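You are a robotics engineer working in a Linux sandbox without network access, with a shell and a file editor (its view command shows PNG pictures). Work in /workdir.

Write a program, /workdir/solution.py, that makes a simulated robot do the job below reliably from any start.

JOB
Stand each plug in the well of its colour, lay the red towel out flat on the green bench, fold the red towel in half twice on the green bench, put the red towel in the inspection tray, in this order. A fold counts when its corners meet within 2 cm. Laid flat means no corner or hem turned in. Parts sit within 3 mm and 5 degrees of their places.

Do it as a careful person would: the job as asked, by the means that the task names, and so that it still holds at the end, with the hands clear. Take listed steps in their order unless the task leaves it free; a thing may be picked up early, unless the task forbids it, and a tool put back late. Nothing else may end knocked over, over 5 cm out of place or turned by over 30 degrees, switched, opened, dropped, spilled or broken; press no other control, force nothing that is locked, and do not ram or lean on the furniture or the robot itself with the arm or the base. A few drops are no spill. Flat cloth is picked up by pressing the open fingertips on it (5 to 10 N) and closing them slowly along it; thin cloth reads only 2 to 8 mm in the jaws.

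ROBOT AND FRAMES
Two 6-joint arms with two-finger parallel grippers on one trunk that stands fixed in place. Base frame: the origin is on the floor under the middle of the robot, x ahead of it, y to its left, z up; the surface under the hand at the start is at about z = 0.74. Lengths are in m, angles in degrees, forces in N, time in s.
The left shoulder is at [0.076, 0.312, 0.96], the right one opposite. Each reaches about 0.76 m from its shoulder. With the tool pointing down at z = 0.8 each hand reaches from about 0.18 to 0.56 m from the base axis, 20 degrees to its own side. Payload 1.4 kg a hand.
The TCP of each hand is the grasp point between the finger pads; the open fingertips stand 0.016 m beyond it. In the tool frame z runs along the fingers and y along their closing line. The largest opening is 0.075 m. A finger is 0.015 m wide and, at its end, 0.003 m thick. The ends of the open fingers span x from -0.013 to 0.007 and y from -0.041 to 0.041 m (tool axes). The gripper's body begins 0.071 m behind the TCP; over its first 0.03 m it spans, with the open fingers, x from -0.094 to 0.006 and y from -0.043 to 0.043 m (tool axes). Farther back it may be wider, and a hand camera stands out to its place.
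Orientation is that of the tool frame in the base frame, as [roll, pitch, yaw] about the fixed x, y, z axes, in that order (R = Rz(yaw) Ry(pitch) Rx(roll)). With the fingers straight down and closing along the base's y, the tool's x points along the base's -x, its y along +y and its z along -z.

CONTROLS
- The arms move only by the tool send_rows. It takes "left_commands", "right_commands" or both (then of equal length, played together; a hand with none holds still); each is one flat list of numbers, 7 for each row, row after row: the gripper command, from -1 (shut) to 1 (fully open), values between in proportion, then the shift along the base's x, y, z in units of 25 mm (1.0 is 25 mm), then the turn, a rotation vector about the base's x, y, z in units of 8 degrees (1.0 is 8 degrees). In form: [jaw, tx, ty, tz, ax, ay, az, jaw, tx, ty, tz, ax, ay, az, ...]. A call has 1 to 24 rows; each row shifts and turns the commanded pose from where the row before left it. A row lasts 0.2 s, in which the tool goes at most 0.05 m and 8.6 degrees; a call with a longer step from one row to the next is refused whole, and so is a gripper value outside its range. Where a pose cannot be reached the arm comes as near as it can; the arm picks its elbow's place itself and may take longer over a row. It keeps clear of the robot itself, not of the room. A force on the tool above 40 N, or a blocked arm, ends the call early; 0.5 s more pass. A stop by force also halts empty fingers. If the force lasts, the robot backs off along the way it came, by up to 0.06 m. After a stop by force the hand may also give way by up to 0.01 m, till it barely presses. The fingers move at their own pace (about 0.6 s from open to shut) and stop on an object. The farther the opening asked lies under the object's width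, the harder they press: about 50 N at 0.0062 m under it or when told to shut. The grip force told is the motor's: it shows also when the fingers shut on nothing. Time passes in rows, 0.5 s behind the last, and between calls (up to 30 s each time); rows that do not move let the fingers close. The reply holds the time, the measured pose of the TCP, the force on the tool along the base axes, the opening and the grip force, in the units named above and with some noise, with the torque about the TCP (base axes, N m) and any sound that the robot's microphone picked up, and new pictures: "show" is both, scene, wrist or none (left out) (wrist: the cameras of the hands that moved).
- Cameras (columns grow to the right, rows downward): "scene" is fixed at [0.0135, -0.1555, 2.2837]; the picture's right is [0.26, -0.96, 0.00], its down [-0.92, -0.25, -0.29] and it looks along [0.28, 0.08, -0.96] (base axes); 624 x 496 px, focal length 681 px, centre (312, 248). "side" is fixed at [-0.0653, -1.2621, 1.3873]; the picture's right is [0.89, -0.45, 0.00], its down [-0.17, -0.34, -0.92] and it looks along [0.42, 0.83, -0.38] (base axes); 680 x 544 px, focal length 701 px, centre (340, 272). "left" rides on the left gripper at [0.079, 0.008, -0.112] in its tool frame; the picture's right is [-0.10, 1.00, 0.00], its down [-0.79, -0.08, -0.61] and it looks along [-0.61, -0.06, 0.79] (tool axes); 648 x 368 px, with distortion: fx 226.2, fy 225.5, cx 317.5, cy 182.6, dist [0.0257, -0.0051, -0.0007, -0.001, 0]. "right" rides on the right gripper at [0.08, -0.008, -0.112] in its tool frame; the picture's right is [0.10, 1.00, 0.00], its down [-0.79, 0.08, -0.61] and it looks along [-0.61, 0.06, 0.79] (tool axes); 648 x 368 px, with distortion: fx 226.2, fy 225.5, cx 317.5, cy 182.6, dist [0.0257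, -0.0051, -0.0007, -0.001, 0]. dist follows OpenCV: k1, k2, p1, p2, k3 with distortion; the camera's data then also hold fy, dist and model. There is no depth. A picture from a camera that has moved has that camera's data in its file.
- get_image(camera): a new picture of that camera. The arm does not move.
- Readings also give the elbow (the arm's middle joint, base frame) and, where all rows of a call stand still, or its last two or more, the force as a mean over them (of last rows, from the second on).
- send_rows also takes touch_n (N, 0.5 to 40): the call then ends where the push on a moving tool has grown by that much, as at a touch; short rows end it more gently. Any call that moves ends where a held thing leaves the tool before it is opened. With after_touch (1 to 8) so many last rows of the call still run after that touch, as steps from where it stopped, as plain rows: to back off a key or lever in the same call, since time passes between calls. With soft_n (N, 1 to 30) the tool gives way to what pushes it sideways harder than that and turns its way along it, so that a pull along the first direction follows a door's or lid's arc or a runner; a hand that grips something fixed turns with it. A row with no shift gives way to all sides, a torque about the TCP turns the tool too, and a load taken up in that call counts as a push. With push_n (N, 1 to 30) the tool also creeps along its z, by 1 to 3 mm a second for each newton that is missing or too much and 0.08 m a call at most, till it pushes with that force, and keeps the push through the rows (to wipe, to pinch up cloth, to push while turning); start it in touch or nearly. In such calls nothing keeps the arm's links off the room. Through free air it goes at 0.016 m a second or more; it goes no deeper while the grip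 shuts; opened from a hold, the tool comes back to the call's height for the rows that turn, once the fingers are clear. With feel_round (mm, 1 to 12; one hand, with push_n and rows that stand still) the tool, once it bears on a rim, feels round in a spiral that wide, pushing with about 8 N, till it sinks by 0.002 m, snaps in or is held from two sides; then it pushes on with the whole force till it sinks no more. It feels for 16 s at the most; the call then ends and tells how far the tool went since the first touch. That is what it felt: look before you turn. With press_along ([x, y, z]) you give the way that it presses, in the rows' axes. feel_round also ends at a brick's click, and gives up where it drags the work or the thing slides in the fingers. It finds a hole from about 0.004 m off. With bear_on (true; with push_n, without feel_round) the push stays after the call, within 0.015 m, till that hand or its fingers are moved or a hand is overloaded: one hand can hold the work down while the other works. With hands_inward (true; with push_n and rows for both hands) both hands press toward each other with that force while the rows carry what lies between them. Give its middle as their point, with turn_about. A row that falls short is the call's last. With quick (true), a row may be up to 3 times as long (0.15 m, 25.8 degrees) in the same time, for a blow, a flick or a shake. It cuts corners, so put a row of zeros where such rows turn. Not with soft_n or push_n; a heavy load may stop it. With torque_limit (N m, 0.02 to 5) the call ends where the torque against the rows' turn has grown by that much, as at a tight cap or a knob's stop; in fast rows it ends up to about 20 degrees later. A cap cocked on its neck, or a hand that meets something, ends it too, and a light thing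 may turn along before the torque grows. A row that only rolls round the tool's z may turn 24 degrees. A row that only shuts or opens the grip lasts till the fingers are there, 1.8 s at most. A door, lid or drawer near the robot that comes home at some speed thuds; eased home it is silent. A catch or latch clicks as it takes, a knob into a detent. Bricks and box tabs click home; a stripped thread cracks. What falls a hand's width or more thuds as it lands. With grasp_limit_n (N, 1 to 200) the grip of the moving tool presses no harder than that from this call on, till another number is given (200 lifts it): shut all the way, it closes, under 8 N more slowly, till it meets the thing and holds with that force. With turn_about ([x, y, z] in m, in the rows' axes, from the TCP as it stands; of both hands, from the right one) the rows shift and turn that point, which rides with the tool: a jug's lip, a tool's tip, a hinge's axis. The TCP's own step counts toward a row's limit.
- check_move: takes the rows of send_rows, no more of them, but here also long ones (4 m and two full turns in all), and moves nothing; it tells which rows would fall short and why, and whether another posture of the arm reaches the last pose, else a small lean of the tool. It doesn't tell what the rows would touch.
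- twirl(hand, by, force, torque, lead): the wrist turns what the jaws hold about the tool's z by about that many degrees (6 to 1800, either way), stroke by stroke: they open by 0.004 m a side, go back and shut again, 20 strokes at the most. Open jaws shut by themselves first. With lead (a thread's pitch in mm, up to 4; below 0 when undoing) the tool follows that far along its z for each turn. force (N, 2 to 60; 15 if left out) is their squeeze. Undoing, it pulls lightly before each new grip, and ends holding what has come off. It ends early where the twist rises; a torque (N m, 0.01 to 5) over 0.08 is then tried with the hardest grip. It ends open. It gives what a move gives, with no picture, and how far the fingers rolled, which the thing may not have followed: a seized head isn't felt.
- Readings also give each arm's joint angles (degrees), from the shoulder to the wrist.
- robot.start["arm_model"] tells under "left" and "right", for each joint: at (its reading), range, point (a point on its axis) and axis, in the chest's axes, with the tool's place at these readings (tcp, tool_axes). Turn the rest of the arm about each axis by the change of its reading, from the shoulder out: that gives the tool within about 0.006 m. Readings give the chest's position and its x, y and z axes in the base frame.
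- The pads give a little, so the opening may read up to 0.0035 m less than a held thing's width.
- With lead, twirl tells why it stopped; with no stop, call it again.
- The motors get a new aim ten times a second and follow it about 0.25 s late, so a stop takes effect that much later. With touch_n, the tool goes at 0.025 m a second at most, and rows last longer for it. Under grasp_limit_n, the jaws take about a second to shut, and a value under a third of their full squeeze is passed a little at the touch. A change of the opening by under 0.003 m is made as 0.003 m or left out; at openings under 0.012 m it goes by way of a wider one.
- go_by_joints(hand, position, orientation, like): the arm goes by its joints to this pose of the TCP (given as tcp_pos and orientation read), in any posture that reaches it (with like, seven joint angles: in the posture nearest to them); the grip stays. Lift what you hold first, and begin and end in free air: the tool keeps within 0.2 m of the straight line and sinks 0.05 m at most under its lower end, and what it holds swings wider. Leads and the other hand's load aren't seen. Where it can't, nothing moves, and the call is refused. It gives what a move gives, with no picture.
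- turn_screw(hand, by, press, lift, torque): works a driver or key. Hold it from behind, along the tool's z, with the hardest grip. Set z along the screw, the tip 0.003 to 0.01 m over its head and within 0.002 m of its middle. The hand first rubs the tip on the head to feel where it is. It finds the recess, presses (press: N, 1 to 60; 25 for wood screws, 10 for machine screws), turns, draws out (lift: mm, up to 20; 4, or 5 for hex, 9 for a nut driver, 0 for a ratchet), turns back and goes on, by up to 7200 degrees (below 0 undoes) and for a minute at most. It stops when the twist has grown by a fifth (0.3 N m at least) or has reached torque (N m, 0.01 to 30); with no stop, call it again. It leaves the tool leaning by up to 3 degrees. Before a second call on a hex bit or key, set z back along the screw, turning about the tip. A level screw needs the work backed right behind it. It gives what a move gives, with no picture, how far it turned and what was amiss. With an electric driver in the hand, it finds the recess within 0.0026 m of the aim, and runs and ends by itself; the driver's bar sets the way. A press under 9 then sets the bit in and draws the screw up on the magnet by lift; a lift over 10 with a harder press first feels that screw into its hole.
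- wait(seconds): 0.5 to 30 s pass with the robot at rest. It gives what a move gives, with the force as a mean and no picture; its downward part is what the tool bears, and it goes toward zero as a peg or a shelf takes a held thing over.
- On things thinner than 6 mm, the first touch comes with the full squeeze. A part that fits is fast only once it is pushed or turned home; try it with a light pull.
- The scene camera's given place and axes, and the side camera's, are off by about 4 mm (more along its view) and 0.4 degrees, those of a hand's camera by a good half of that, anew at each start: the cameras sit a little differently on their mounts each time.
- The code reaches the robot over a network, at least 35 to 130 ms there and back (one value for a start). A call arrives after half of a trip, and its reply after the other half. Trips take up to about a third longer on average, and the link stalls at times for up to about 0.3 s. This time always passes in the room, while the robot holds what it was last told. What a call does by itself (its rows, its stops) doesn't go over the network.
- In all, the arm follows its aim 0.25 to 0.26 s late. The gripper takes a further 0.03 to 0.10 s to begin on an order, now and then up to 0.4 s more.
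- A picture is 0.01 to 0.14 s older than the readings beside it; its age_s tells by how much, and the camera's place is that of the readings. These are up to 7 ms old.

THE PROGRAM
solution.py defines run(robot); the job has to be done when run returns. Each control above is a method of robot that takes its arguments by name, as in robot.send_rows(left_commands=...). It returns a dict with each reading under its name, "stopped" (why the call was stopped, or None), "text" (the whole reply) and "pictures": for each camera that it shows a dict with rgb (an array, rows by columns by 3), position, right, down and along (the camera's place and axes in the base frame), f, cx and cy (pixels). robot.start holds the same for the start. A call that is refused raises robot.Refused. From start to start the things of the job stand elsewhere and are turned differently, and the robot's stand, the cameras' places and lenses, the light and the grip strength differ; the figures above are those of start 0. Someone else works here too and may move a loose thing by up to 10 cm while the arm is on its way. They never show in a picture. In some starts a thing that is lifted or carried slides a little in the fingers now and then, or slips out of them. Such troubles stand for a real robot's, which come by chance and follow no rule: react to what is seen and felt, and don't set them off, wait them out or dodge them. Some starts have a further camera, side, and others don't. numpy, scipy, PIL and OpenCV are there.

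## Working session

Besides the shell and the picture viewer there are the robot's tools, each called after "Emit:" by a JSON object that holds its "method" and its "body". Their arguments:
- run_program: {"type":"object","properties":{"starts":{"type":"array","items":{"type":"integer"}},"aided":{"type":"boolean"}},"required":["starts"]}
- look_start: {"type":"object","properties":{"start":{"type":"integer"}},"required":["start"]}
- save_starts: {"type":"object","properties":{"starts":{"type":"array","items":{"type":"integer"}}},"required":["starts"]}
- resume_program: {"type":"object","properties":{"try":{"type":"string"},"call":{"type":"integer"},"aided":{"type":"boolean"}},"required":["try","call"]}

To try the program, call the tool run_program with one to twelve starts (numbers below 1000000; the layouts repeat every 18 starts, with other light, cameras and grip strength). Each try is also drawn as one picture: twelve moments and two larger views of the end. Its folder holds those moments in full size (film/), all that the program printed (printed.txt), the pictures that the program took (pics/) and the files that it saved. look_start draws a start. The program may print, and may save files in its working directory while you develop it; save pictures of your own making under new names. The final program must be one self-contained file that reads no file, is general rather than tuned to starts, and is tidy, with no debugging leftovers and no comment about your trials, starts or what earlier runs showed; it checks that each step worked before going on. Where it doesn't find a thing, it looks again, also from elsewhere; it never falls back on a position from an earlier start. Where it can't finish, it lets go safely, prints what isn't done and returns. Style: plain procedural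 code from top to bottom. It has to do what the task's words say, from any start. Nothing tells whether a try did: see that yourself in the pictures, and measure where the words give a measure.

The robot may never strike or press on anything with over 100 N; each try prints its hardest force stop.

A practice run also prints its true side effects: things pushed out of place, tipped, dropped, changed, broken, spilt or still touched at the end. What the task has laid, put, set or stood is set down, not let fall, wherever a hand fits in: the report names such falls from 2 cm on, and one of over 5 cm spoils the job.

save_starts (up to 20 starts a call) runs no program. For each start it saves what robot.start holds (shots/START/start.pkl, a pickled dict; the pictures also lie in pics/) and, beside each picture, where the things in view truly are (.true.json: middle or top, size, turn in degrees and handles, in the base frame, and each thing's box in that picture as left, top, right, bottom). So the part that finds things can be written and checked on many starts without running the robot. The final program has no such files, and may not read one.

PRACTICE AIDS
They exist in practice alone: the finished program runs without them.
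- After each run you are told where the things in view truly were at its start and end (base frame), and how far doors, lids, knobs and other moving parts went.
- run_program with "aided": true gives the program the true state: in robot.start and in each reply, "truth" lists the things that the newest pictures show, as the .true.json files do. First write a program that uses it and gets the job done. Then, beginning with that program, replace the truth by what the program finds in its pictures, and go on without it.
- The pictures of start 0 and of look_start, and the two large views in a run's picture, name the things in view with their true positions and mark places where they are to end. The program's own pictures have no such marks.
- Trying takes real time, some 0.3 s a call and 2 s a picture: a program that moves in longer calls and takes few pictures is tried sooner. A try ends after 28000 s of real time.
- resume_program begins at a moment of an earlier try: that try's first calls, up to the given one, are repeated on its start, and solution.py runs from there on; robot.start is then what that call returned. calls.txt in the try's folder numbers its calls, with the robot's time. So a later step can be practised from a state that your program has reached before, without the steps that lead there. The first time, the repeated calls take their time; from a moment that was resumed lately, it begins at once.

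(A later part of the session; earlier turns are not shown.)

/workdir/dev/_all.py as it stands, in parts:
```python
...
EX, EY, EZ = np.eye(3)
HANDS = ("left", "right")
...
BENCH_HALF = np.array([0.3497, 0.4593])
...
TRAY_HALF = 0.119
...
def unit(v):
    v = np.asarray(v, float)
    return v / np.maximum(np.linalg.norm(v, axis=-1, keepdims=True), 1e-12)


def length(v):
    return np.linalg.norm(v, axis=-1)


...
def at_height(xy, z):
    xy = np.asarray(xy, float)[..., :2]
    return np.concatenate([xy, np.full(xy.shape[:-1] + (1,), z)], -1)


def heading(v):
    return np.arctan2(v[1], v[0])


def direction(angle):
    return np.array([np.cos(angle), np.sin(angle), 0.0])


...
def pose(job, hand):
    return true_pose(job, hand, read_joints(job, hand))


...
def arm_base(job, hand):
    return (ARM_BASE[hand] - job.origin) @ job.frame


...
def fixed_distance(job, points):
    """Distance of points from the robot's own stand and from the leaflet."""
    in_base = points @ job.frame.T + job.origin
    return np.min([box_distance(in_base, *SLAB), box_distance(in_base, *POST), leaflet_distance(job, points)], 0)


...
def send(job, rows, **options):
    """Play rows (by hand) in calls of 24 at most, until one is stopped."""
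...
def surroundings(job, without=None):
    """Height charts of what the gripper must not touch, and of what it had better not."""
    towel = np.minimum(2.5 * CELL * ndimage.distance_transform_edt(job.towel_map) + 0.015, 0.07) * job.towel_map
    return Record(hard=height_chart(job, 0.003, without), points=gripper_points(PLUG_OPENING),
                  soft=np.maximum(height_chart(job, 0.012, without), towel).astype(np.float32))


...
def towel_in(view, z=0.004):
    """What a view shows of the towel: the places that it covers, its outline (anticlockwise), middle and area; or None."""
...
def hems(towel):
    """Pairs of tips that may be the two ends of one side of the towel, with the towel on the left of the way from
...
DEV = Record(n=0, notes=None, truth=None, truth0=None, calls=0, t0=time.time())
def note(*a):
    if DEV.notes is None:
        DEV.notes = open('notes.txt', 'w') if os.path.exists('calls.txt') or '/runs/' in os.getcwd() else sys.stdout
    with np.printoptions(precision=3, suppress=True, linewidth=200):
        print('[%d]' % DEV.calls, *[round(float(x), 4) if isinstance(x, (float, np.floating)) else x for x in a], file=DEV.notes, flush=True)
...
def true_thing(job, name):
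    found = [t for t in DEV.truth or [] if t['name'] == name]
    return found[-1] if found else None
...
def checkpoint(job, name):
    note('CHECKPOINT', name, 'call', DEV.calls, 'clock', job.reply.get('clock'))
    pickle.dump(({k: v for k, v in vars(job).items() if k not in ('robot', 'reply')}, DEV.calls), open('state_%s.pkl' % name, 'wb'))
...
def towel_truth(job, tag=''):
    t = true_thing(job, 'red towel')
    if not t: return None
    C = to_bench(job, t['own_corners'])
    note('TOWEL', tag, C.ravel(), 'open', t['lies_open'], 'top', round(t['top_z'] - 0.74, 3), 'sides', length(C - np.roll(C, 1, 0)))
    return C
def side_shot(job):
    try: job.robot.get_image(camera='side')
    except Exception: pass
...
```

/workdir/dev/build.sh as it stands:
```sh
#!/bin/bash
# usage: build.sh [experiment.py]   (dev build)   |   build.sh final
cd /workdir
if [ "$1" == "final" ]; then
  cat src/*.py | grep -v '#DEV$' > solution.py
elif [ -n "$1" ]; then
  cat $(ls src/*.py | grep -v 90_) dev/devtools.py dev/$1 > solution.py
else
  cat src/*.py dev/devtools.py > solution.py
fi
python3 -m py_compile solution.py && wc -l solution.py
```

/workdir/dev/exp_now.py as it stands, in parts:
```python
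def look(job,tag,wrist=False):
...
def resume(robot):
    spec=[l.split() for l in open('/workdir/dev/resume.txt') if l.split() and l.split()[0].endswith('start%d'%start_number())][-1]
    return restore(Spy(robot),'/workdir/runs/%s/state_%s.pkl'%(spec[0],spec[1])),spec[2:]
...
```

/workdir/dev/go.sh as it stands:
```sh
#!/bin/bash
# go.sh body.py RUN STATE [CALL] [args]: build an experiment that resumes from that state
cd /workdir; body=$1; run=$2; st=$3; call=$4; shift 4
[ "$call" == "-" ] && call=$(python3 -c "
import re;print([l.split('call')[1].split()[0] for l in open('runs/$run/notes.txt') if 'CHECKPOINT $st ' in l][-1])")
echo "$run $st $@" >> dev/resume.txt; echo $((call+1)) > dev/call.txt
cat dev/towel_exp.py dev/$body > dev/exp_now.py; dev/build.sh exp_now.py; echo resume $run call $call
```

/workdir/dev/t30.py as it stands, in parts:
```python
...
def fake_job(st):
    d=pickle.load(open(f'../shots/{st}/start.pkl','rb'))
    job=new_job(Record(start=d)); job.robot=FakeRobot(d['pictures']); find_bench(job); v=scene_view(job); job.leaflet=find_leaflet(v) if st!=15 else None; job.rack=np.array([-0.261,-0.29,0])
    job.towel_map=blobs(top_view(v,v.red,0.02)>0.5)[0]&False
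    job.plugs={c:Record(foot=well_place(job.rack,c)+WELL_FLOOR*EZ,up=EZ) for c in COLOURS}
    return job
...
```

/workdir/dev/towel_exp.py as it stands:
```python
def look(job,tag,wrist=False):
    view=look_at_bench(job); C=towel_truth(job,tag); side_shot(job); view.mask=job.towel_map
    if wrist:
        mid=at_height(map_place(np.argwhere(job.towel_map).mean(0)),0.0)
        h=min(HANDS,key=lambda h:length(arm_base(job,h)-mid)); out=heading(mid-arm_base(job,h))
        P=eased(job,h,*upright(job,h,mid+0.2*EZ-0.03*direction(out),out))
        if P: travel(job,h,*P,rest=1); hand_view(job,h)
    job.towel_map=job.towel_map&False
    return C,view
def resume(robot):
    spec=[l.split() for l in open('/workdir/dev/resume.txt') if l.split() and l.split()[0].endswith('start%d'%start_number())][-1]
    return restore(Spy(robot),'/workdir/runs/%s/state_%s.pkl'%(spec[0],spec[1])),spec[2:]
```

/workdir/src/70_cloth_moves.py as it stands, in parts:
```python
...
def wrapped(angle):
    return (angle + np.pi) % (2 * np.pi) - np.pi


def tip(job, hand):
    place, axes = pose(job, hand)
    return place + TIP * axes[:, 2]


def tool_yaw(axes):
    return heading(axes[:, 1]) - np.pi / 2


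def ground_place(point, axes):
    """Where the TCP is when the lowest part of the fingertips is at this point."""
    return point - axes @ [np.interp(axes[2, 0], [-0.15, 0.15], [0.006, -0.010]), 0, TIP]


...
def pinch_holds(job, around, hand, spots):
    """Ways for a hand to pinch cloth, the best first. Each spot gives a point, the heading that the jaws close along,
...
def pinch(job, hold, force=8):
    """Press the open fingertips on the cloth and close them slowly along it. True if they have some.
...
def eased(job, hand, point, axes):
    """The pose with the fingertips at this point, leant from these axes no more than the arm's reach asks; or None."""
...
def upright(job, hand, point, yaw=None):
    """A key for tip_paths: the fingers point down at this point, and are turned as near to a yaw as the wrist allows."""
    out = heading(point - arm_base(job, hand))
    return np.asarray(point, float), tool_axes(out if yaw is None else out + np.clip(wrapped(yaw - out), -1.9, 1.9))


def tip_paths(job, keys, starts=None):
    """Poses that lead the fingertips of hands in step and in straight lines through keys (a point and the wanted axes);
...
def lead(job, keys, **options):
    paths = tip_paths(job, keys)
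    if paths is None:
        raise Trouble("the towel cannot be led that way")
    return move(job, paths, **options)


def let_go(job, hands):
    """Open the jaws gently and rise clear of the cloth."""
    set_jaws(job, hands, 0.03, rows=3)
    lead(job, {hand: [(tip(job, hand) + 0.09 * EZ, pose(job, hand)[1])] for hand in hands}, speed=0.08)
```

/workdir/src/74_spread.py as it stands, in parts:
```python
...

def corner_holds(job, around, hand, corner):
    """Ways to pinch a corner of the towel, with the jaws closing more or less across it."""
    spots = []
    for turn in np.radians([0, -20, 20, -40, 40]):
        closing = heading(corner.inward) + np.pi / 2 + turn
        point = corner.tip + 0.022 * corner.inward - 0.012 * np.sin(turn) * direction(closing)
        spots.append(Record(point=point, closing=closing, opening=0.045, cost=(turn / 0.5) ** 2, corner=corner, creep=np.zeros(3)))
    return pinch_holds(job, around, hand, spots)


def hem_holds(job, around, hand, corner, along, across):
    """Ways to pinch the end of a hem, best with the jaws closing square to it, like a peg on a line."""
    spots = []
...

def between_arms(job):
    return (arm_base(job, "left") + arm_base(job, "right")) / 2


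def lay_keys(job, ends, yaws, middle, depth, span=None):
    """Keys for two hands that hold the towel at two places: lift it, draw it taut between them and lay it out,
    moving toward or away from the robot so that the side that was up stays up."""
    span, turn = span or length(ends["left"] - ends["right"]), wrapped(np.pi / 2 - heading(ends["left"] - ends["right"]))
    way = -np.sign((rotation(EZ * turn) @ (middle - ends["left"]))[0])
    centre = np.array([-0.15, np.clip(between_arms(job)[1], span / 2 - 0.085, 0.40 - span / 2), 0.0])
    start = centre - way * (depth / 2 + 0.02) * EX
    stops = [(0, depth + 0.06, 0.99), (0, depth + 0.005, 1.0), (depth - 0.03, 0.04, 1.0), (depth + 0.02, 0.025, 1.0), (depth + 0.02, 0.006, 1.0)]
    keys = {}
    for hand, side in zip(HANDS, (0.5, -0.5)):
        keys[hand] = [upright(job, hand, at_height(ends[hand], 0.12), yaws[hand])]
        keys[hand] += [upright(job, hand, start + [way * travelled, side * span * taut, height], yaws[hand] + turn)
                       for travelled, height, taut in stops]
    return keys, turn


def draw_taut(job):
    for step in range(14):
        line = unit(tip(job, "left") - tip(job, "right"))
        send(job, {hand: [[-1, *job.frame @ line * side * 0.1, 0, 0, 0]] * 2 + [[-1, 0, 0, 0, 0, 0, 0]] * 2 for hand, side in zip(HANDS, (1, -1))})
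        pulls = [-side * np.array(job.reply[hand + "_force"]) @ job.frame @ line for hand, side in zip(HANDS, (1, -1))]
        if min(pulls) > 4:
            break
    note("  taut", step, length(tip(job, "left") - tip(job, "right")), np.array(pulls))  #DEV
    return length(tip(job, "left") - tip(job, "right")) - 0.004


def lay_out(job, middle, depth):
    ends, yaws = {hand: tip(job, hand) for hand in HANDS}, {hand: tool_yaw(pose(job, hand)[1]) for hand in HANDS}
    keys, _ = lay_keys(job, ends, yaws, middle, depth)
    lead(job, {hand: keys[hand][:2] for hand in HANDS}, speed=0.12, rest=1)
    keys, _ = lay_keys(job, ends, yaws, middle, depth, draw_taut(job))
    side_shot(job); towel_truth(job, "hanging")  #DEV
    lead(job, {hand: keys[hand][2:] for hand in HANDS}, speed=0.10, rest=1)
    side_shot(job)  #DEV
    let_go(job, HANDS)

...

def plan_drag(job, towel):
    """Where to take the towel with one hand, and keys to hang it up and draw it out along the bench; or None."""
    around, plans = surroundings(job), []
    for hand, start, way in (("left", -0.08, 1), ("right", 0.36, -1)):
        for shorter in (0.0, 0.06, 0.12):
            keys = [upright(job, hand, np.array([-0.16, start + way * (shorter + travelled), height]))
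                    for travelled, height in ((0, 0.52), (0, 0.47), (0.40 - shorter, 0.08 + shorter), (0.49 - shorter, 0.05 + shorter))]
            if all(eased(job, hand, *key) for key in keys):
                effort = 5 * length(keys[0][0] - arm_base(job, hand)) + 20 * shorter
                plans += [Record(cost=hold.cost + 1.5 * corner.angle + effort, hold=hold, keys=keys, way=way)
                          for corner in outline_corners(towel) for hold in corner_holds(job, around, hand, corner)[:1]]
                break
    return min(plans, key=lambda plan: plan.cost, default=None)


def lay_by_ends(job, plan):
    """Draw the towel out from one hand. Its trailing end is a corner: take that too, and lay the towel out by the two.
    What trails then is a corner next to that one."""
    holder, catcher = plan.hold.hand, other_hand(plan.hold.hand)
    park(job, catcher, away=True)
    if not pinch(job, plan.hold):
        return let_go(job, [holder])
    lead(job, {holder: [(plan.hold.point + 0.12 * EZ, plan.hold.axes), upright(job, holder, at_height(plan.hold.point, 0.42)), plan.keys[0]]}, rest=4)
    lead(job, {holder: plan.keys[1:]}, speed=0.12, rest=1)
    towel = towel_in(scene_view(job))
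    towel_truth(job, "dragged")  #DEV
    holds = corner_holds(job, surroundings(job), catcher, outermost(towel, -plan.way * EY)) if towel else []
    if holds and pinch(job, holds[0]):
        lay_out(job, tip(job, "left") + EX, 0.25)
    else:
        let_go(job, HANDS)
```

```bash
cd /workdir; cp src/74_spread.py old/74_spread_v2.py; cat dev/t30.py | head -40; python3 - <<'E'
import re
s=open('/workdir/src/74_spread.py').read()
a=s.index('def corner_holds'); b=s.index('def between_arms')
s=s[:a]+'''def corner_holds(job, around, hand, corner):
    """Ways to pinch the very tip of a corner: one finger pins it, the other sweeps it up from the bench."""
    spots = []
    for turn in np.radians([0, -22, 22, -45, 45]):
        closing = direction(heading(corner.inward) + turn)
        inner = corner.tip + 0.023 * corner.inward + 0.007 * abs(turn) * closing
        spots.append(Record(point=inner - 0.015 * closing, closing=heading(closing), opening=0.030, creep=0.6 * closing,
                            cost=(turn / 0.6) ** 2, corner=corner))
    return pinch_holds(job, around, hand, spots)


'''+s[b:]
open('/workdir/src/74_spread.py','w').write(s)
E
```

```text
from lib import *
def fake_job(st):
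    d=pickle.load(open(f'../shots/{st}/start.pkl','rb'))
    job=new_job(Record(start=d)); job.robot=FakeRobot(d['pictures']); find_bench(job); v=scene_view(job); job.leaflet=find_leaflet(v) if st!=15 else None; job.rack=np.array([-0.261,-0.29,0])
    job.towel_map=blobs(top_view(v,v.red,0.02)>0.5)[0]&False
    job.plugs={c:Record(foot=well_place(job.rack,c)+WELL_FLOOR*EZ,up=EZ) for c in COLOURS}
    return job
if __name__=='__main__':
 for st in (0,6,14,17,4,15):
  job=fake_job(st); print('layout',st,[arm_base(job,h)[:2] for h in HANDS])
  for holder in HANDS:
    c=other_hand(holder)
    for x,y in ((-0.15,0.05),(-0.15,0.15),(-0.05,0.05),(-0.05,0.15),(-0.25,0.1)):
        top=np.array([x,y,0.61]); P=eased(job,holder,*upright(job,holder,top,heading(top-arm_base(job,holder))))
        if P is None: print('  ',holder,x,y,'no hold'); continue
        hb=arm_balls(job,holder,motor_joints(job,holder,*P),0.01); ok=[]
        for yaw in range(-180,180,15):
            R=tool_axes(np.radians(yaw),np.radians(85)); good=99
            for back,z in ((0.14,0.20),(0.14,0.30),(-0.03,0.15),(-0.03,0.36),(0.06,0.15)):
                q=motor_joints(job,c,np.array([x,y,z])-back*R[:,2],R); b=arm_balls(job,c,q)
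                good=min(good,slack(q),1000*room(job,c,q,other=hb),1000*((b[0][:,2]-b[1]).min()))
            if good>3: ok.append((yaw,round(good)))
        print('  ',holder,x,y,'lean',round(np.degrees(np.arccos(-P[1][2,2]))),ok)
```

```bash
cd /workdir/dev; cat lib.py | head -30; cat > t34.py <<'E'
from t30 import *
for st in range(18):
    job=fake_job(st); L=job.leaflet
    print(st,[np.round(arm_base(job,h)[:2],3) for h in HANDS], L and (np.round(L.foot[:2],3), round(np.degrees(heading(L.axes[:,0]))), round(L.half,3)), np.round(job.scene.place,2))
E
cd ..; dev/build.sh >/dev/null; cd dev; python3 t34.py 2>&1 | sed 's/array//g;s/np.float64//g' | cut -c1-150
```

```text
import glob, os
_src=''.join(open(f).read() for f in sorted(glob.glob('/workdir/src/*.py')))+open('/workdir/dev/devtools.py').read()
open('/workdir/dev/_all.py','w').write(_src)
from _all import *
import _all, json
np.set_printoptions(suppress=True,linewidth=200,precision=3)
def load_view(path):
    d=pickle.load(open(path,'rb')); v=Record(**d); v.raw=cv2.imdecode(v.png,1); v.rgb=v.raw[...,::-1].astype(np.float32); add_colours(v); v.hidden=cv2.imdecode(v.hid,0).astype(np.float32) if 'hid' in d else np.zeros_like(v.light); v.job=Record(rack=d.get('rack'),leaflet=d.get('leaflet') and Record(**d['leaflet']),frame=v.frame,origin=v.origin); return v
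def sheet(ims,cols,path='/workdir/dev/a.png',scale=1):
    h=max(i.shape[0] for i in ims); w=max(i.shape[1] for i in ims); rows=-(-len(ims)//cols)
    out=np.zeros((rows*h,cols*w,3),np.uint8)
    for k,i in enumerate(ims):
        i=np.clip(i,0,255).astype(np.uint8); i=i if i.ndim==3 else cv2.cvtColor(i,cv2.COLOR_GRAY2BGR)
        out[k//cols*h:k//cols*h+i.shape[0],k%cols*w:k%cols*w+i.shape[1]]=i
    cv2.imwrite(path,out if scale==1 else cv2.resize(out,None,fx=scale,fy=scale,interpolation=cv2.INTER_AREA if scale<1 else cv2.INTER_CUBIC))
def dots(im,uv,col=(255,0,255),r=1):
    for u in np.reshape(uv,(-1,2)):
        if np.all(np.abs(u)<5000): cv2.circle(im,(int(round(u[0])),int(round(u[1]))),r,col,-1)
class FakeRobot:
    def __init__(s,pics): s.pics=pics
    def get_image(s,camera): return {'pictures':s.pics}
0 [([-0.481,  0.33 ]), ([-0.484, -0.27 ])] (([ 0.103, -0.043]), 6, 0.215) [-0.53 -0.13  1.55]
1 [([-0.476,  0.334]), ([-0.475, -0.266])] (([ 0.093, -0.083]), 10, 0.215) [ 0.11 -0.06  1.28]
2 [([-0.489,  0.428]), ([-0.486, -0.172])] (([ 0.063, -0.008]), -2, 0.215) [-0.41 -0.05  1.19]
3 [([-0.488,  0.329]), ([-0.491, -0.271])] (([0.054, 0.036]), 2, 0.215) [-0.17 -0.15  1.28]
4 [([-0.535,  0.485]), ([-0.535, -0.115])] (([ 0.103, -0.061]), -9, 0.215) [-0.42  0.05  1.22]
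5 [([-0.533,  0.487]), ([-0.537, -0.113])] (([ 0.103, -0.082]), -8, 0.215) [-0.39  0.05  1.27]
6 [([-0.432,  0.376]), ([-0.434, -0.224])] (([0.101, 0.006]), 8, 0.215) [-0.38 -0.21  1.17]
7 [([-0.538,  0.185]), ([-0.538, -0.415])] (([0.107, 0.04 ]), 4, 0.215) [ 0.03 -0.32  1.17]
8 [([-0.537,  0.385]), ([-0.54 , -0.215])] (([ 0.091, -0.08 ]), 2, 0.215) [-0.48  0.12  1.19]
9 [([-0.536,  0.277]), ([-0.532, -0.323])] (([0.125, 0.006]), 5, 0.215) [-0.15 -0.06  1.22]
10 [([-0.531,  0.28 ]), ([-0.534, -0.32 ])] (([ 0.077, -0.12 ]), 3, 0.215) [-0.48 -0.2   1.2 ]
11 [([-0.531,  0.336]), ([-0.529, -0.264])] (([0.136, 0.033]), 5, 0.215) [-0.6   0.16  1.5 ]
12 [([-0.535,  0.38 ]), ([-0.535, -0.22 ])] (([ 0.091, -0.021]), -11, 0.215) [-0.44 -0.12  1.24]
13 [([-0.477,  0.335]), ([-0.476, -0.265])] (([ 0.096, -0.113]), 10, 0.215) [-0.53 -0.08  1.5 ]
14 [([-0.482,  0.12 ]), ([-0.479, -0.48 ])] (([ 0.114, -0.03 ]), 1, 0.215) [-0.52 -0.27  1.46]
15 [([-0.82 ,  0.283]), ([-0.398, -0.143])] None [-0.53 -0.1   1.28]
16 [([-0.541,  0.388]), ([-0.539, -0.212])] (([ 0.069, -0.126]), 5, 0.215) [0.11 0.39 1.18]
17 [([-0.593,  0.427]), ([-0.593, -0.173])] (([ 0.052, -0.032]), -1, 0.215) [-0.44  0.02  1.21]
```

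```bash
cd /workdir; python3 - <<'E'
s=open('/workdir/src/74_spread.py').read()
a=s.index('def between_arms'); b=s.index('def plan_drag')
s=s[:a]+'''def between_arms(job):
    return (arm_base(job, "left") + arm_base(job, "right")) / 2


def lay_lane(job, span):
    """The far and the near end of the free way along which a towel of this width is laid out."""
    y = np.clip(between_arms(job)[1], job.rack[1] + TRAY_HALF + 0.055 + span / 2, BENCH_HALF[1] - 0.04 - span / 2)
    xs = np.arange(-BENCH_HALF[0] + 0.025, 0.08, 0.005)
    lines = np.stack(np.meshgrid(xs, y + np.linspace(-0.5, 0.5, 5) * span, 0.07, indexing="ij"), -1).reshape(len(xs), -1, 3)
    free = xs[fixed_distance(job, lines).min(1) > 0.03]
    return np.array([min(free[-1], between_arms(job)[0] + 0.60), y, 0.0]), np.array([free[0], y, 0.0])


def lay_keys(job, yaws, span, depth):
    """Keys for two hands that hold the towel so far apart: hang it up, then lay it out toward the robot."""
    far, near = lay_lane(job, span)
    far[0] = min(far[0], near[0] + depth + 0.07)
    stops = [(far, depth + 0.05, 0.97), (far, depth + 0.012, 1.0), (far - 0.05 * EX, depth - 0.02, 1.0),
             (near + 0.03 * EX, 0.045, 1.0), (near, 0.022, 1.0), (near, 0.006, 1.0)]
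    return {hand: [upright(job, hand, at_height(middle + side * span * taut * EY, height), yaws[hand]) for middle, height, taut in stops]
            for hand, side in zip(HANDS, (0.5, -0.5))}


def lifted(job, holds, keys):
    """The keys, begun with a straight lift from the places of the holds."""
    return {hold.hand: [upright(job, hold.hand, at_height(hold.point, 0.12), hold.yaw)] + keys[hold.hand] for hold in holds}


def draw_taut(job):
    """Move the hands apart until the cloth between them pulls. Returns the span at which it is just straight."""
    for step in range(16):
        line = unit(tip(job, "left") - tip(job, "right"))
        send(job, {hand: [[-1, *job.frame @ line * side * 0.1, 0, 0, 0]] * 2 + [[-1, 0, 0, 0, 0, 0, 0]] * 2 for hand, side in zip(HANDS, (1, -1))})
        pulls = [-side * np.array(job.reply[hand + "_force"]) @ job.frame @ line for hand, side in zip(HANDS, (1, -1))]
        if min(pulls) > 4:
            break
    note("  taut", step, length(tip(job, "left") - tip(job, "right")), np.array(pulls))  #DEV
    return length(tip(job, "left") - tip(job, "right")) - 0.004


def lay_out(job, holds, yaws, depth=None):
    """Lift the towel from two holds and lay it out. Without a depth, it is as deep as it is wide."""
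    span = length(tip(job, "left") - tip(job, "right"))
    keys = lifted(job, holds, lay_keys(job, yaws, span, depth or max(span + 0.02, 0.31)))
    lead(job, {hand: keys[hand][:2] for hand in HANDS}, speed=0.12, rest=1)
    span = draw_taut(job)
    side_shot(job); towel_truth(job, "hanging")  #DEV
    keys = lay_keys(job, yaws, span, depth or np.clip(span + 0.012, 0.28, 0.36))
    lead(job, {hand: keys[hand][1:] for hand in HANDS}, speed=0.10, rest=1)
    side_shot(job); towel_truth(job, "laid"); note("  tips", tip(job, "left"), tip(job, "right"))  #DEV
    let_go(job, HANDS)


def hang_yaws(job, holds, across=None):
    """The yaws of two holds once the line between them runs along y, and how far the wrists fall short of them.
    Held corners of one hem are turned to face across it."""
    turn = wrapped(np.pi / 2 - heading(holds[0].point - holds[1].point))
    yaws = {hold.hand: hold.yaw + turn + (0 if across is None else 0.8 * wrapped(heading(across) - hold.closing)) for hold in holds}
    middle = lay_lane(job, 0.3)[1] + 0.15 * EX
    short = sum(abs(wrapped(tool_yaw(upright(job, hand, middle + side * EY, yaws[hand])[1]) - yaws[hand]))
                for hand, side in zip(HANDS, (0.15, -0.15)))
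    return yaws, 4 * short + turn ** 2


def plan_hem(job, hem):
    """The best holds for laying the towel out by one of its sides, or None."""
    around, plans = surroundings(job), []
    across, span = np.cross(EZ, hem.ends[1].tip - hem.ends[0].tip), length(hem.ends[1].tip - hem.ends[0].tip)
    for ends in (hem.ends, hem.ends[::-1]):
        for holds in itertools.product(*(corner_holds(job, around, hand, end)[:4] for hand, end in zip(HANDS, ends))):
            yaws, cost = hang_yaws(job, holds, across)
            plans.append(Record(cost=holds[0].cost + holds[1].cost + cost, holds=holds, yaws=yaws))
    for plan in sorted(plans, key=lambda plan: plan.cost)[:6]:
        starts = {hold.hand: (ground_place(hold.point, hold.axes), hold.axes) for hold in plan.holds}
        if tip_paths(job, lifted(job, plan.holds, lay_keys(job, plan.yaws, span - 0.02, span)), starts):
            return plan
    return None


def lay_by_hem(job, plan):
    if pinch(job, plan.holds[0]) and pinch(job, plan.holds[1]):
        lay_out(job, plan.holds, plan.yaws)
    else:
        let_go(job, HANDS)


'''+s[b:]
s=s.replace('''    if holds and pinch(job, holds[0]):
        lay_out(job, tip(job, "left") + EX, 0.25)
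''','''    if holds and pinch(job, holds[0]):
        held = [Record(hand=hand, point=tip(job, hand), yaw=tool_yaw(pose(job, hand)[1])) for hand in HANDS]
        lay_out(job, held, hang_yaws(job, held)[0], 0.27)
''')
open('/workdir/src/74_spread.py','w').write(s)
E
cat > dev/t5_body.py <<'E'
def nearest(C,p):
    d=length((C-p)[:,:2]); return int(np.argmin(d)),round(float(d.min()),3)
def spread_loop(job,count,fresh,forced=()):
    for k in range(count):
        C,view=look(job,'look%d'%k); checkpoint(job,'s%d'%k); towel=towel_in(view); H=hems(towel)
        if true_thing(job,'red towel')['lies_open']>0.975: return
        note('area',towel.area,'hems',[(round(float(h.cost),1),round(float(length(h.ends[0].tip-h.ends[1].tip)),3),[(nearest(C,e.tip),round(np.degrees(e.angle))) for e in h.ends]) for h in H[:3]])
        H=[h for h in H if len(forced)<=k or sorted(nearest(C,e.tip)[0] for e in h.ends)==sorted(map(int,forced[k]))]
        plans=[(h,plan_hem(job,h)) for h in H[:4] if (h.cost<6 or len(forced)>k) and not fresh]; plans=[p for p in plans if p[1]]
        try:
            if plans:
                h,p=min(plans,key=lambda e:2*e[0].cost+e[1].cost); note('BY HEM',h.cost,p.cost,[(x.point,round(np.degrees(x.yaw)),round(np.degrees(np.arccos(-x.axes[2,2])))) for x in p.holds])
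                lay_by_hem(job,p)
            else:
                p=plan_drag(job,towel); note('DRAG',p.hold.hand,p.hold.point); lay_by_ends(job,p)
        except (Slipped,Trouble) as e:
            note('SLIPPED',repr(e)); let_go(job,HANDS)
        fresh=False
    look(job,'end'); checkpoint(job,'end')
def run(robot):
    job,args=resume(robot)
    spread_loop(job,int(args[0]) if args else 4,not args,args[1:])
E
dev/go.sh t5_body.py 008_start14 plugs 271; cat dev/last.sh
```

```text
1944 solution.py
resume 008_start14 call 271
#!/bin/bash
# notes of the newest runs (n back), without view lines
cd /workdir; for r in $(ls runs | tail -${1:-1}); do echo == $r; grep -v "\] view\|  tip \|STOP.*changed by as much" runs/$r/notes.txt | cut -c1-${2:-200}; done
```

Emit:
{"method": "resume_program", "body": {"try": "008_start14", "call": 271, "aided": true}}

```text
start 14: the program crashed; ended at 599 s after 90 calls; force stops 0; side effects: kt towel is still touched; picture: runs/020_start14/film.png
truly, at the start (base frame, m): white setting plug middle [0.573, 0.45, 0.768], turned -61.0 degrees; yellow setting plug middle [0.393, 0.391, 0.768], turned 35.0 degrees; orange setting plug middle [0.748, 0.447, 0.768], turned -49.0 degrees; green setting plug middle [0.485, 0.511, 0.768], turned 53.0 degrees; blue setting plug middle [0.414, 0.507, 0.768], turned -133.0 degrees; black setting plug middle [0.387, 0.579, 0.768], turned -151.0 degrees; red towel middle [0.317, 0.253, 0.76], its own corners [[0.342, 0.247, 0.741], [0.431, 0.2, 0.761], [0.242, 0.265, 0.741], [0.265, 0.336, 0.741]], 23% lying open; green bench top [0.548, 0.17, 0.74], turned -90.0 degrees; inspection tray top [0.447, -0.12, 0.744], turned -90.0 degrees; inspection tray middle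 [0.408, -0.12, 0.752], turned -90.0 degrees
truly, at the end (base frame, m): white setting plug middle [0.294, -0.018, 0.776], turned 73.0 degrees; yellow setting plug middle [0.294, -0.058, 0.776], turned -40.0 degrees; orange setting plug middle [0.294, -0.098, 0.776], turned -149.0 degrees; green setting plug middle [0.294, -0.138, 0.776], turned 130.0 degrees; blue setting plug middle [0.294, -0.178, 0.776], turned 165.0 degrees; black setting plug middle [0.294, -0.218, 0.776], turned 105.0 degrees; red towel middle [0.355, 0.45, 0.751], its own corners [[0.405, 0.297, 0.752], [0.282, 0.275, 0.741], [0.462, 0.426, 0.747], [0.404, 0.568, 0.753]], 38% lying open; green bench top [0.548, 0.17, 0.74], turned -90.0 degrees; inspection tray top [0.447, -0.12, 0.744], turned -90.0 degrees; inspection tray middle [0.408, -0.12, 0.752], turned -90.0 degrees
Traceback (most recent call last):
  File "solution.py", line 1937, in spread_loop
    p=plan_drag(job,towel); note('DRAG',p.hold.hand,p.hold.point); lay_by_ends(job,p)
                                                                   ~~~~~~~~~~~^^^^^^^
  File "solution.py", line 1834, in lay_by_ends
    let_go(job, HANDS)
    ~~~~~~^^^^^^^^^^^^
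  File "solution.py", line 1636, in let_go
    lead(job, {hand: [(tip(job, hand) + 0.09 * EZ, pose(job, hand)[1])] for hand in hands}, speed=0.08)
    ~~~~^^^^^^^^^^^^^^^^^^^^^^^^^^^^^^^^^^^^^^^^^^^^^^^^^^^^^^^^^^^^^^^^^^^^^^^^^^^^^^^^^^^^^^^^^^^^^^^
  File "solution.py", line 1629, in lead
    raise Trouble("the towel cannot be led that way")
<run_path>.Trouble: the towel cannot be led that way

During handling of the above exception, another exception occurred:

Traceback (most recent call last):
  File "solution.py", line 1944, in run
    spread_loop(job,int(args[0]) if args else 4,not args,args[1:])
    ~~~~~~~~~~~^^^^^^^^^^^^^^^^^^^^^^^^^^^^^^^^^^^^^^^^^^^^^^^^^^^
  File "solution.py", line 1939, in spread_loop
    note('SLIPPED',repr(e)); let_go(job,HANDS)
                             ~~~~~~^^^^^^^^^^^
  File "solution.py", line 1636, in let_go
    lead(job, {hand: [(tip(job, hand) + 0.09 * EZ, pose(job, hand)[1])] for hand in hands}, speed=0.08)
    ~~~~^^^^^^^^^^^^^^^^^^^^^^^^^^^^^^^^^^^^^^^^^^^^^^^^^^^^^^^^^^^^^^^^^^^^^^^^^^^^^^^^^^^^^^^^^^^^^^^
  File "solution.py", line 1629, in lead
    raise Trouble("the towel cannot be led that way")
<run_path>.Trouble: the towel cannot be led that way
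```

```bash
cd /workdir; dev/last.sh 1 230; python3 dev/tw.py 1 side,scene,left,right 6 250 -18
```

```text
== 020_start14
[273] TOWEL look0 [-0.206  0.077  0.001 -0.117  0.03   0.021 -0.306  0.095  0.001 -0.283  0.166  0.001] open 0.23 top 0.074 sides [0.118 0.103 0.201 0.075]
[274] CHECKPOINT s0 call 274 clock 438.0
[274] area 0.027 hems []
[274] DRAG left [-0.129  0.043  0.   ]
[279] corner moved [ 0.002 -0.015  0.   ]
[286] pinched left [-0.134  0.034  0.018] F [1.9, -0.5, 7.2] w 0.001 58.8  [0.307 0.83  1.804] [-8.237  3.669  2.319]
[292] TOWEL dragged [-0.082  0.097  0.005 -0.176  0.41   0.051 -0.124  0.122  0.002 -0.16   0.029  0.001] open 0.4 top 0.062 sides [0.104 0.33  0.297 0.1  ]
[296] corner moved [-0. -0.  0.]
[304] pinched right [-0.17   0.044  0.016] F [-1.3, -3.9, 7.6] w 0.002 36.5  [3.76  4.55  0.852] [ 1.957 22.829  0.015]
[320]   taut 12 0.4762 [4.424 4.176]
[321] TOWEL hanging [ 0.058  0.06   0.113  0.004  0.301  0.31  -0.05   0.053  0.119  0.004 -0.168  0.311] open 0.33 top 0.328 sides [0.307 0.316 0.318 0.298]
[321] SLIPPED Trouble('the towel cannot be led that way')
[326] TOWEL look1 [ 0.097  0.099  0.001  0.068  0.285  0.006 -0.053  0.114  0.001  0.032 -0.082  0.013] open 0.44 top 0.039 sides [0.193 0.188 0.21  0.214]
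[327] CHECKPOINT s1 call 327 clock 537.1
[327] area 0.0531 hems [(8.2, 0.267, [((2, 0.059), 137), ((3, 0.019), 100)]), (13.2, 0.242, [((1, 0.024), 85), ((2, 0.059), 137)])]
[327] DRAG left [-0.039 -0.022  0.   ]
[331] corner moved [-0.002 -0.     0.   ]
[339] pinched left [-0.027 -0.017  0.016] F [1.5, -1.8, 9.4] w 0.0023 36.1  [-0.345 -0.163  0.106] [12.739  2.733  0.057]
[346] TOWEL dragged [-0.142  0.127  0.012 -0.246  0.086  0.001 -0.086  0.256  0.007 -0.139  0.394  0.013] open 0.38 top 0.063 sides [0.267 0.112 0.234 0.148]
[350] corner moved [-0.002 -0.004  0.   ]
[358] pinched right [-0.25   0.12   0.015] F [-1.0, -4.0, 7.5] w 0.0 6.2  [1.799 7.542 0.486] [-4.251 23.213 -0.305]
[360] SLIPPED Trouble('the towel cannot be led that way')
12
```

View /workdir/dev/a.png

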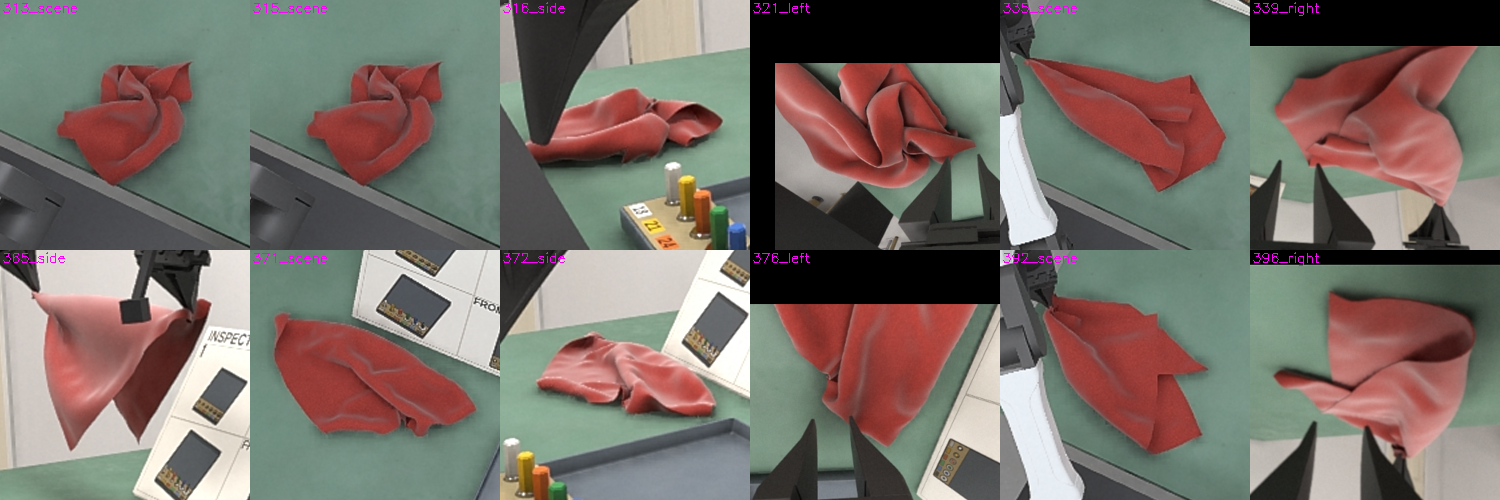

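```bash
cd /workdir/dev; cat > t35.py <<'E'
from t30 import *
for st in (14,7,0,4,6,17):
  job=fake_job(st)
  for span,depth in ((0.47,0.25),(0.32,0.335)):
    print(st,span,lay_lane(job,span))
    for h in HANDS:
        row=[]
        for yaw in range(-135,180,45):
            keys=lay_keys(job,{k:np.radians(yaw) for k in HANDS},span,depth)[h]
            P=[eased(job,h,*k) for k in keys]
            row.append('%d:'%yaw+','.join('X' if p is None else str(round(np.degrees(np.arccos(min(1,-p[1][2,2]))))) for p in P))
        print('  ',h,' '.join(row))
E
python3 t35.py | cut -c1-220
```

```text
14 0.47 (array([0.075, 0.119, 0.   ]), array([-0.325,  0.119,  0.   ]))
   left -135:28,24,12,0,0,0 -90:28,24,12,0,0,0 -45:36,32,20,0,0,0 0:40,36,24,0,0,0 45:40,36,24,0,0,0 90:36,32,20,0,0,0 135:28,24,16,0,0,0
   right -135:40,36,28,X,X,X -90:40,36,28,0,0,X -45:44,40,32,0,0,X 0:52,44,36,0,0,X 45:52,48,36,0,0,12 90:48,44,36,0,X,X 135:44,40,28,X,X,X
14 0.32 (array([0.075, 0.044, 0.   ]), array([-0.325,  0.044,  0.   ]))
   left -135:44,40,28,0,4,4 -90:48,44,32,0,4,4 -45:52,48,36,0,0,12 0:56,52,40,0,0,16 45:56,52,40,0,0,12 90:52,44,32,0,8,8 135:44,40,28,8,28,28
   right -135:64,56,48,X,X,X -90:64,56,48,0,0,X -45:68,60,52,0,0,X 0:72,68,56,0,0,X 45:72,68,56,0,0,12 90:72,64,56,0,X,X 135:64,60,48,X,X,X
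7 0.47 (array([0.062, 0.119, 0.   ]), array([-0.325,  0.119,  0.   ]))
   left -135:36,28,20,0,0,0 -90:36,32,20,0,0,0 -45:40,36,24,0,0,0 0:44,40,28,0,0,0 45:44,40,28,0,0,0 90:40,36,24,0,0,0 135:36,32,20,0,0,0
   right -135:44,40,28,0,0,0 -90:44,40,28,0,0,0 -45:48,44,32,0,0,0 0:52,48,40,0,0,0 45:56,48,40,0,0,0 90:52,44,36,0,0,0 135:44,40,28,0,0,0
7 0.32 (array([0.062, 0.044, 0.   ]), array([-0.325,  0.044,  0.   ]))
   left -135:52,48,36,0,0,0 -90:56,48,36,0,0,0 -45:60,56,44,0,0,0 0:64,56,44,0,0,4 45:60,56,44,0,0,0 90:56,48,36,0,0,0 135:52,48,36,0,0,0
   right -135:64,60,48,0,0,0 -90:64,60,48,0,0,0 -45:68,64,52,0,0,0 0:72,68,56,0,0,0 45:76,68,56,0,0,0 90:72,64,56,0,0,0 135:64,60,48,0,0,0
0 0.47 (array([0.075, 0.119, 0.   ]), array([-0.325,  0.119,  0.   ]))
   left -135:20,16,4,0,12,12 -90:24,20,4,0,8,8 -45:32,24,12,0,0,12 0:32,28,16,0,0,12 45:32,24,12,0,0,12 90:24,20,4,0,8,8 135:20,16,4,0,20,20
   right -135:24,20,8,0,0,8 -90:24,20,8,0,0,8 -45:32,28,16,0,0,24 0:36,32,20,0,0,20 45:36,32,20,0,0,12 90:32,28,16,0,8,8 135:24,20,8,8,44,44
0 0.32 (array([0.075, 0.044, 0.   ]), array([-0.325,  0.044,  0.   ]))
   left -135:48,40,32,8,40,40 -90:52,48,36,0,8,8 -45:56,52,40,0,0,12 0:60,52,40,0,0,20 45:56,48,36,0,0,20 90:48,44,32,0,0,4 135:48,40,32,0,0,4
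   right -135:48,44,32,0,0,8 -90:48,44,32,0,0,8 -45:56,52,40,0,0,24 0:60,56,44,0,0,20 45:60,52,44,0,0,12 90:52,48,36,0,8,8 135:48,44,32,8,44,44
4 0.47 (array([0.065, 0.184, 0.   ]), array([-0.325,  0.184,  0.   ]))
   left -135:32,24,12,0,0,0 -90:36,28,16,0,0,0 -45:40,36,24,0,0,0 0:40,36,24,0,0,4 45:40,36,20,0,0,0 90:32,28,16,0,0,0 135:32,24,12,0,0,0
   right -135:32,24,12,0,0,0 -90:32,28,16,0,0,0 -45:40,32,20,0,0,0 0:40,36,24,0,0,4 45:40,36,24,0,0,0 90:36,28,16,0,0,0 135:32,24,12,0,0,0
4 0.32 (array([0.065, 0.185, 0.   ]), array([-0.325,  0.185,  0.   ]))
   left -135:56,48,36,0,0,0 -90:60,56,44,0,0,0 -45:64,60,48,0,0,0 0:64,60,48,0,0,4 45:60,56,44,0,0,0 90:56,52,40,0,0,0 135:56,48,36,0,0,0
   right -135:56,48,36,0,0,0 -90:56,48,40,0,0,0 -45:60,56,44,0,0,0 0:64,60,48,0,0,4 45:64,60,48,0,0,0 90:60,52,44,0,0,0 135:56,48,36,0,0,0
6 0.47 (array([0.075, 0.119, 0.   ]), array([-0.3  ,  0.119,  0.   ]))
   left -135:16,12,4,12,36,36 -90:20,16,4,0,20,24 -45:28,20,8,0,4,16 0:28,24,8,0,0,12 45:28,20,8,0,4,24 90:20,16,4,0,20,20 135:16,12,4,4,24,24
   right -135:20,16,4,0,16,20 -90:20,16,4,0,16,20 -45:28,20,8,0,4,40 0:32,24,12,0,0,20 45:32,24,12,0,4,12 90:24,20,4,0,28,28 135:20,16,4,32,X,X
6 0.32 (array([0.075, 0.076, 0.   ]), array([-0.3  ,  0.076,  0.   ]))
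   left -135:40,36,24,36,X,X -90:48,40,28,0,36,36 -45:52,44,36,0,4,12 0:52,48,36,0,0,52 45:48,44,32,0,4,48 90:40,36,24,0,32,32 135:40,36,24,0,X,X
   right -135:40,36,24,0,X,X -90:40,36,24,0,32,32 -45:48,44,32,0,4,48 0:52,48,36,0,0,48 45:52,44,36,0,4,12 90:48,40,28,0,32,32 135:40,36,24,36,X,X
17 0.47 (array([0.007, 0.127, 0.   ]), array([-0.325,  0.127,  0.   ]))
   left -135:40,36,24,0,0,0 -90:44,40,28,0,0,0 -45:48,44,32,0,0,0 0:52,48,36,0,0,0 45:48,44,32,0,0,0 90:40,36,24,0,0,0 135:40,36,24,0,0,0
   right -135:40,36,24,0,0,0 -90:40,36,24,0,0,0 -45:48,44,32,0,0,0 0:52,48,36,0,0,0 45:48,44,32,0,0,0 90:44,40,28,0,0,0 135:40,36,24,0,0,0
17 0.32 (array([0.007, 0.127, 0.   ]), array([-0.325,  0.127,  0.   ]))
   left -135:56,48,36,0,0,0 -90:60,56,44,0,0,0 -45:64,60,48,0,0,0 0:64,60,48,0,0,0 45:60,56,44,0,0,0 90:56,52,40,0,0,0 135:56,48,36,0,0,0
   right -135:56,48,36,0,0,0 -90:56,48,40,0,0,0 -45:60,56,44,0,0,0 0:64,60,48,0,0,0 45:64,60,48,0,0,0 90:60,52,44,0,0,0 135:56,48,36,0,0,0
```

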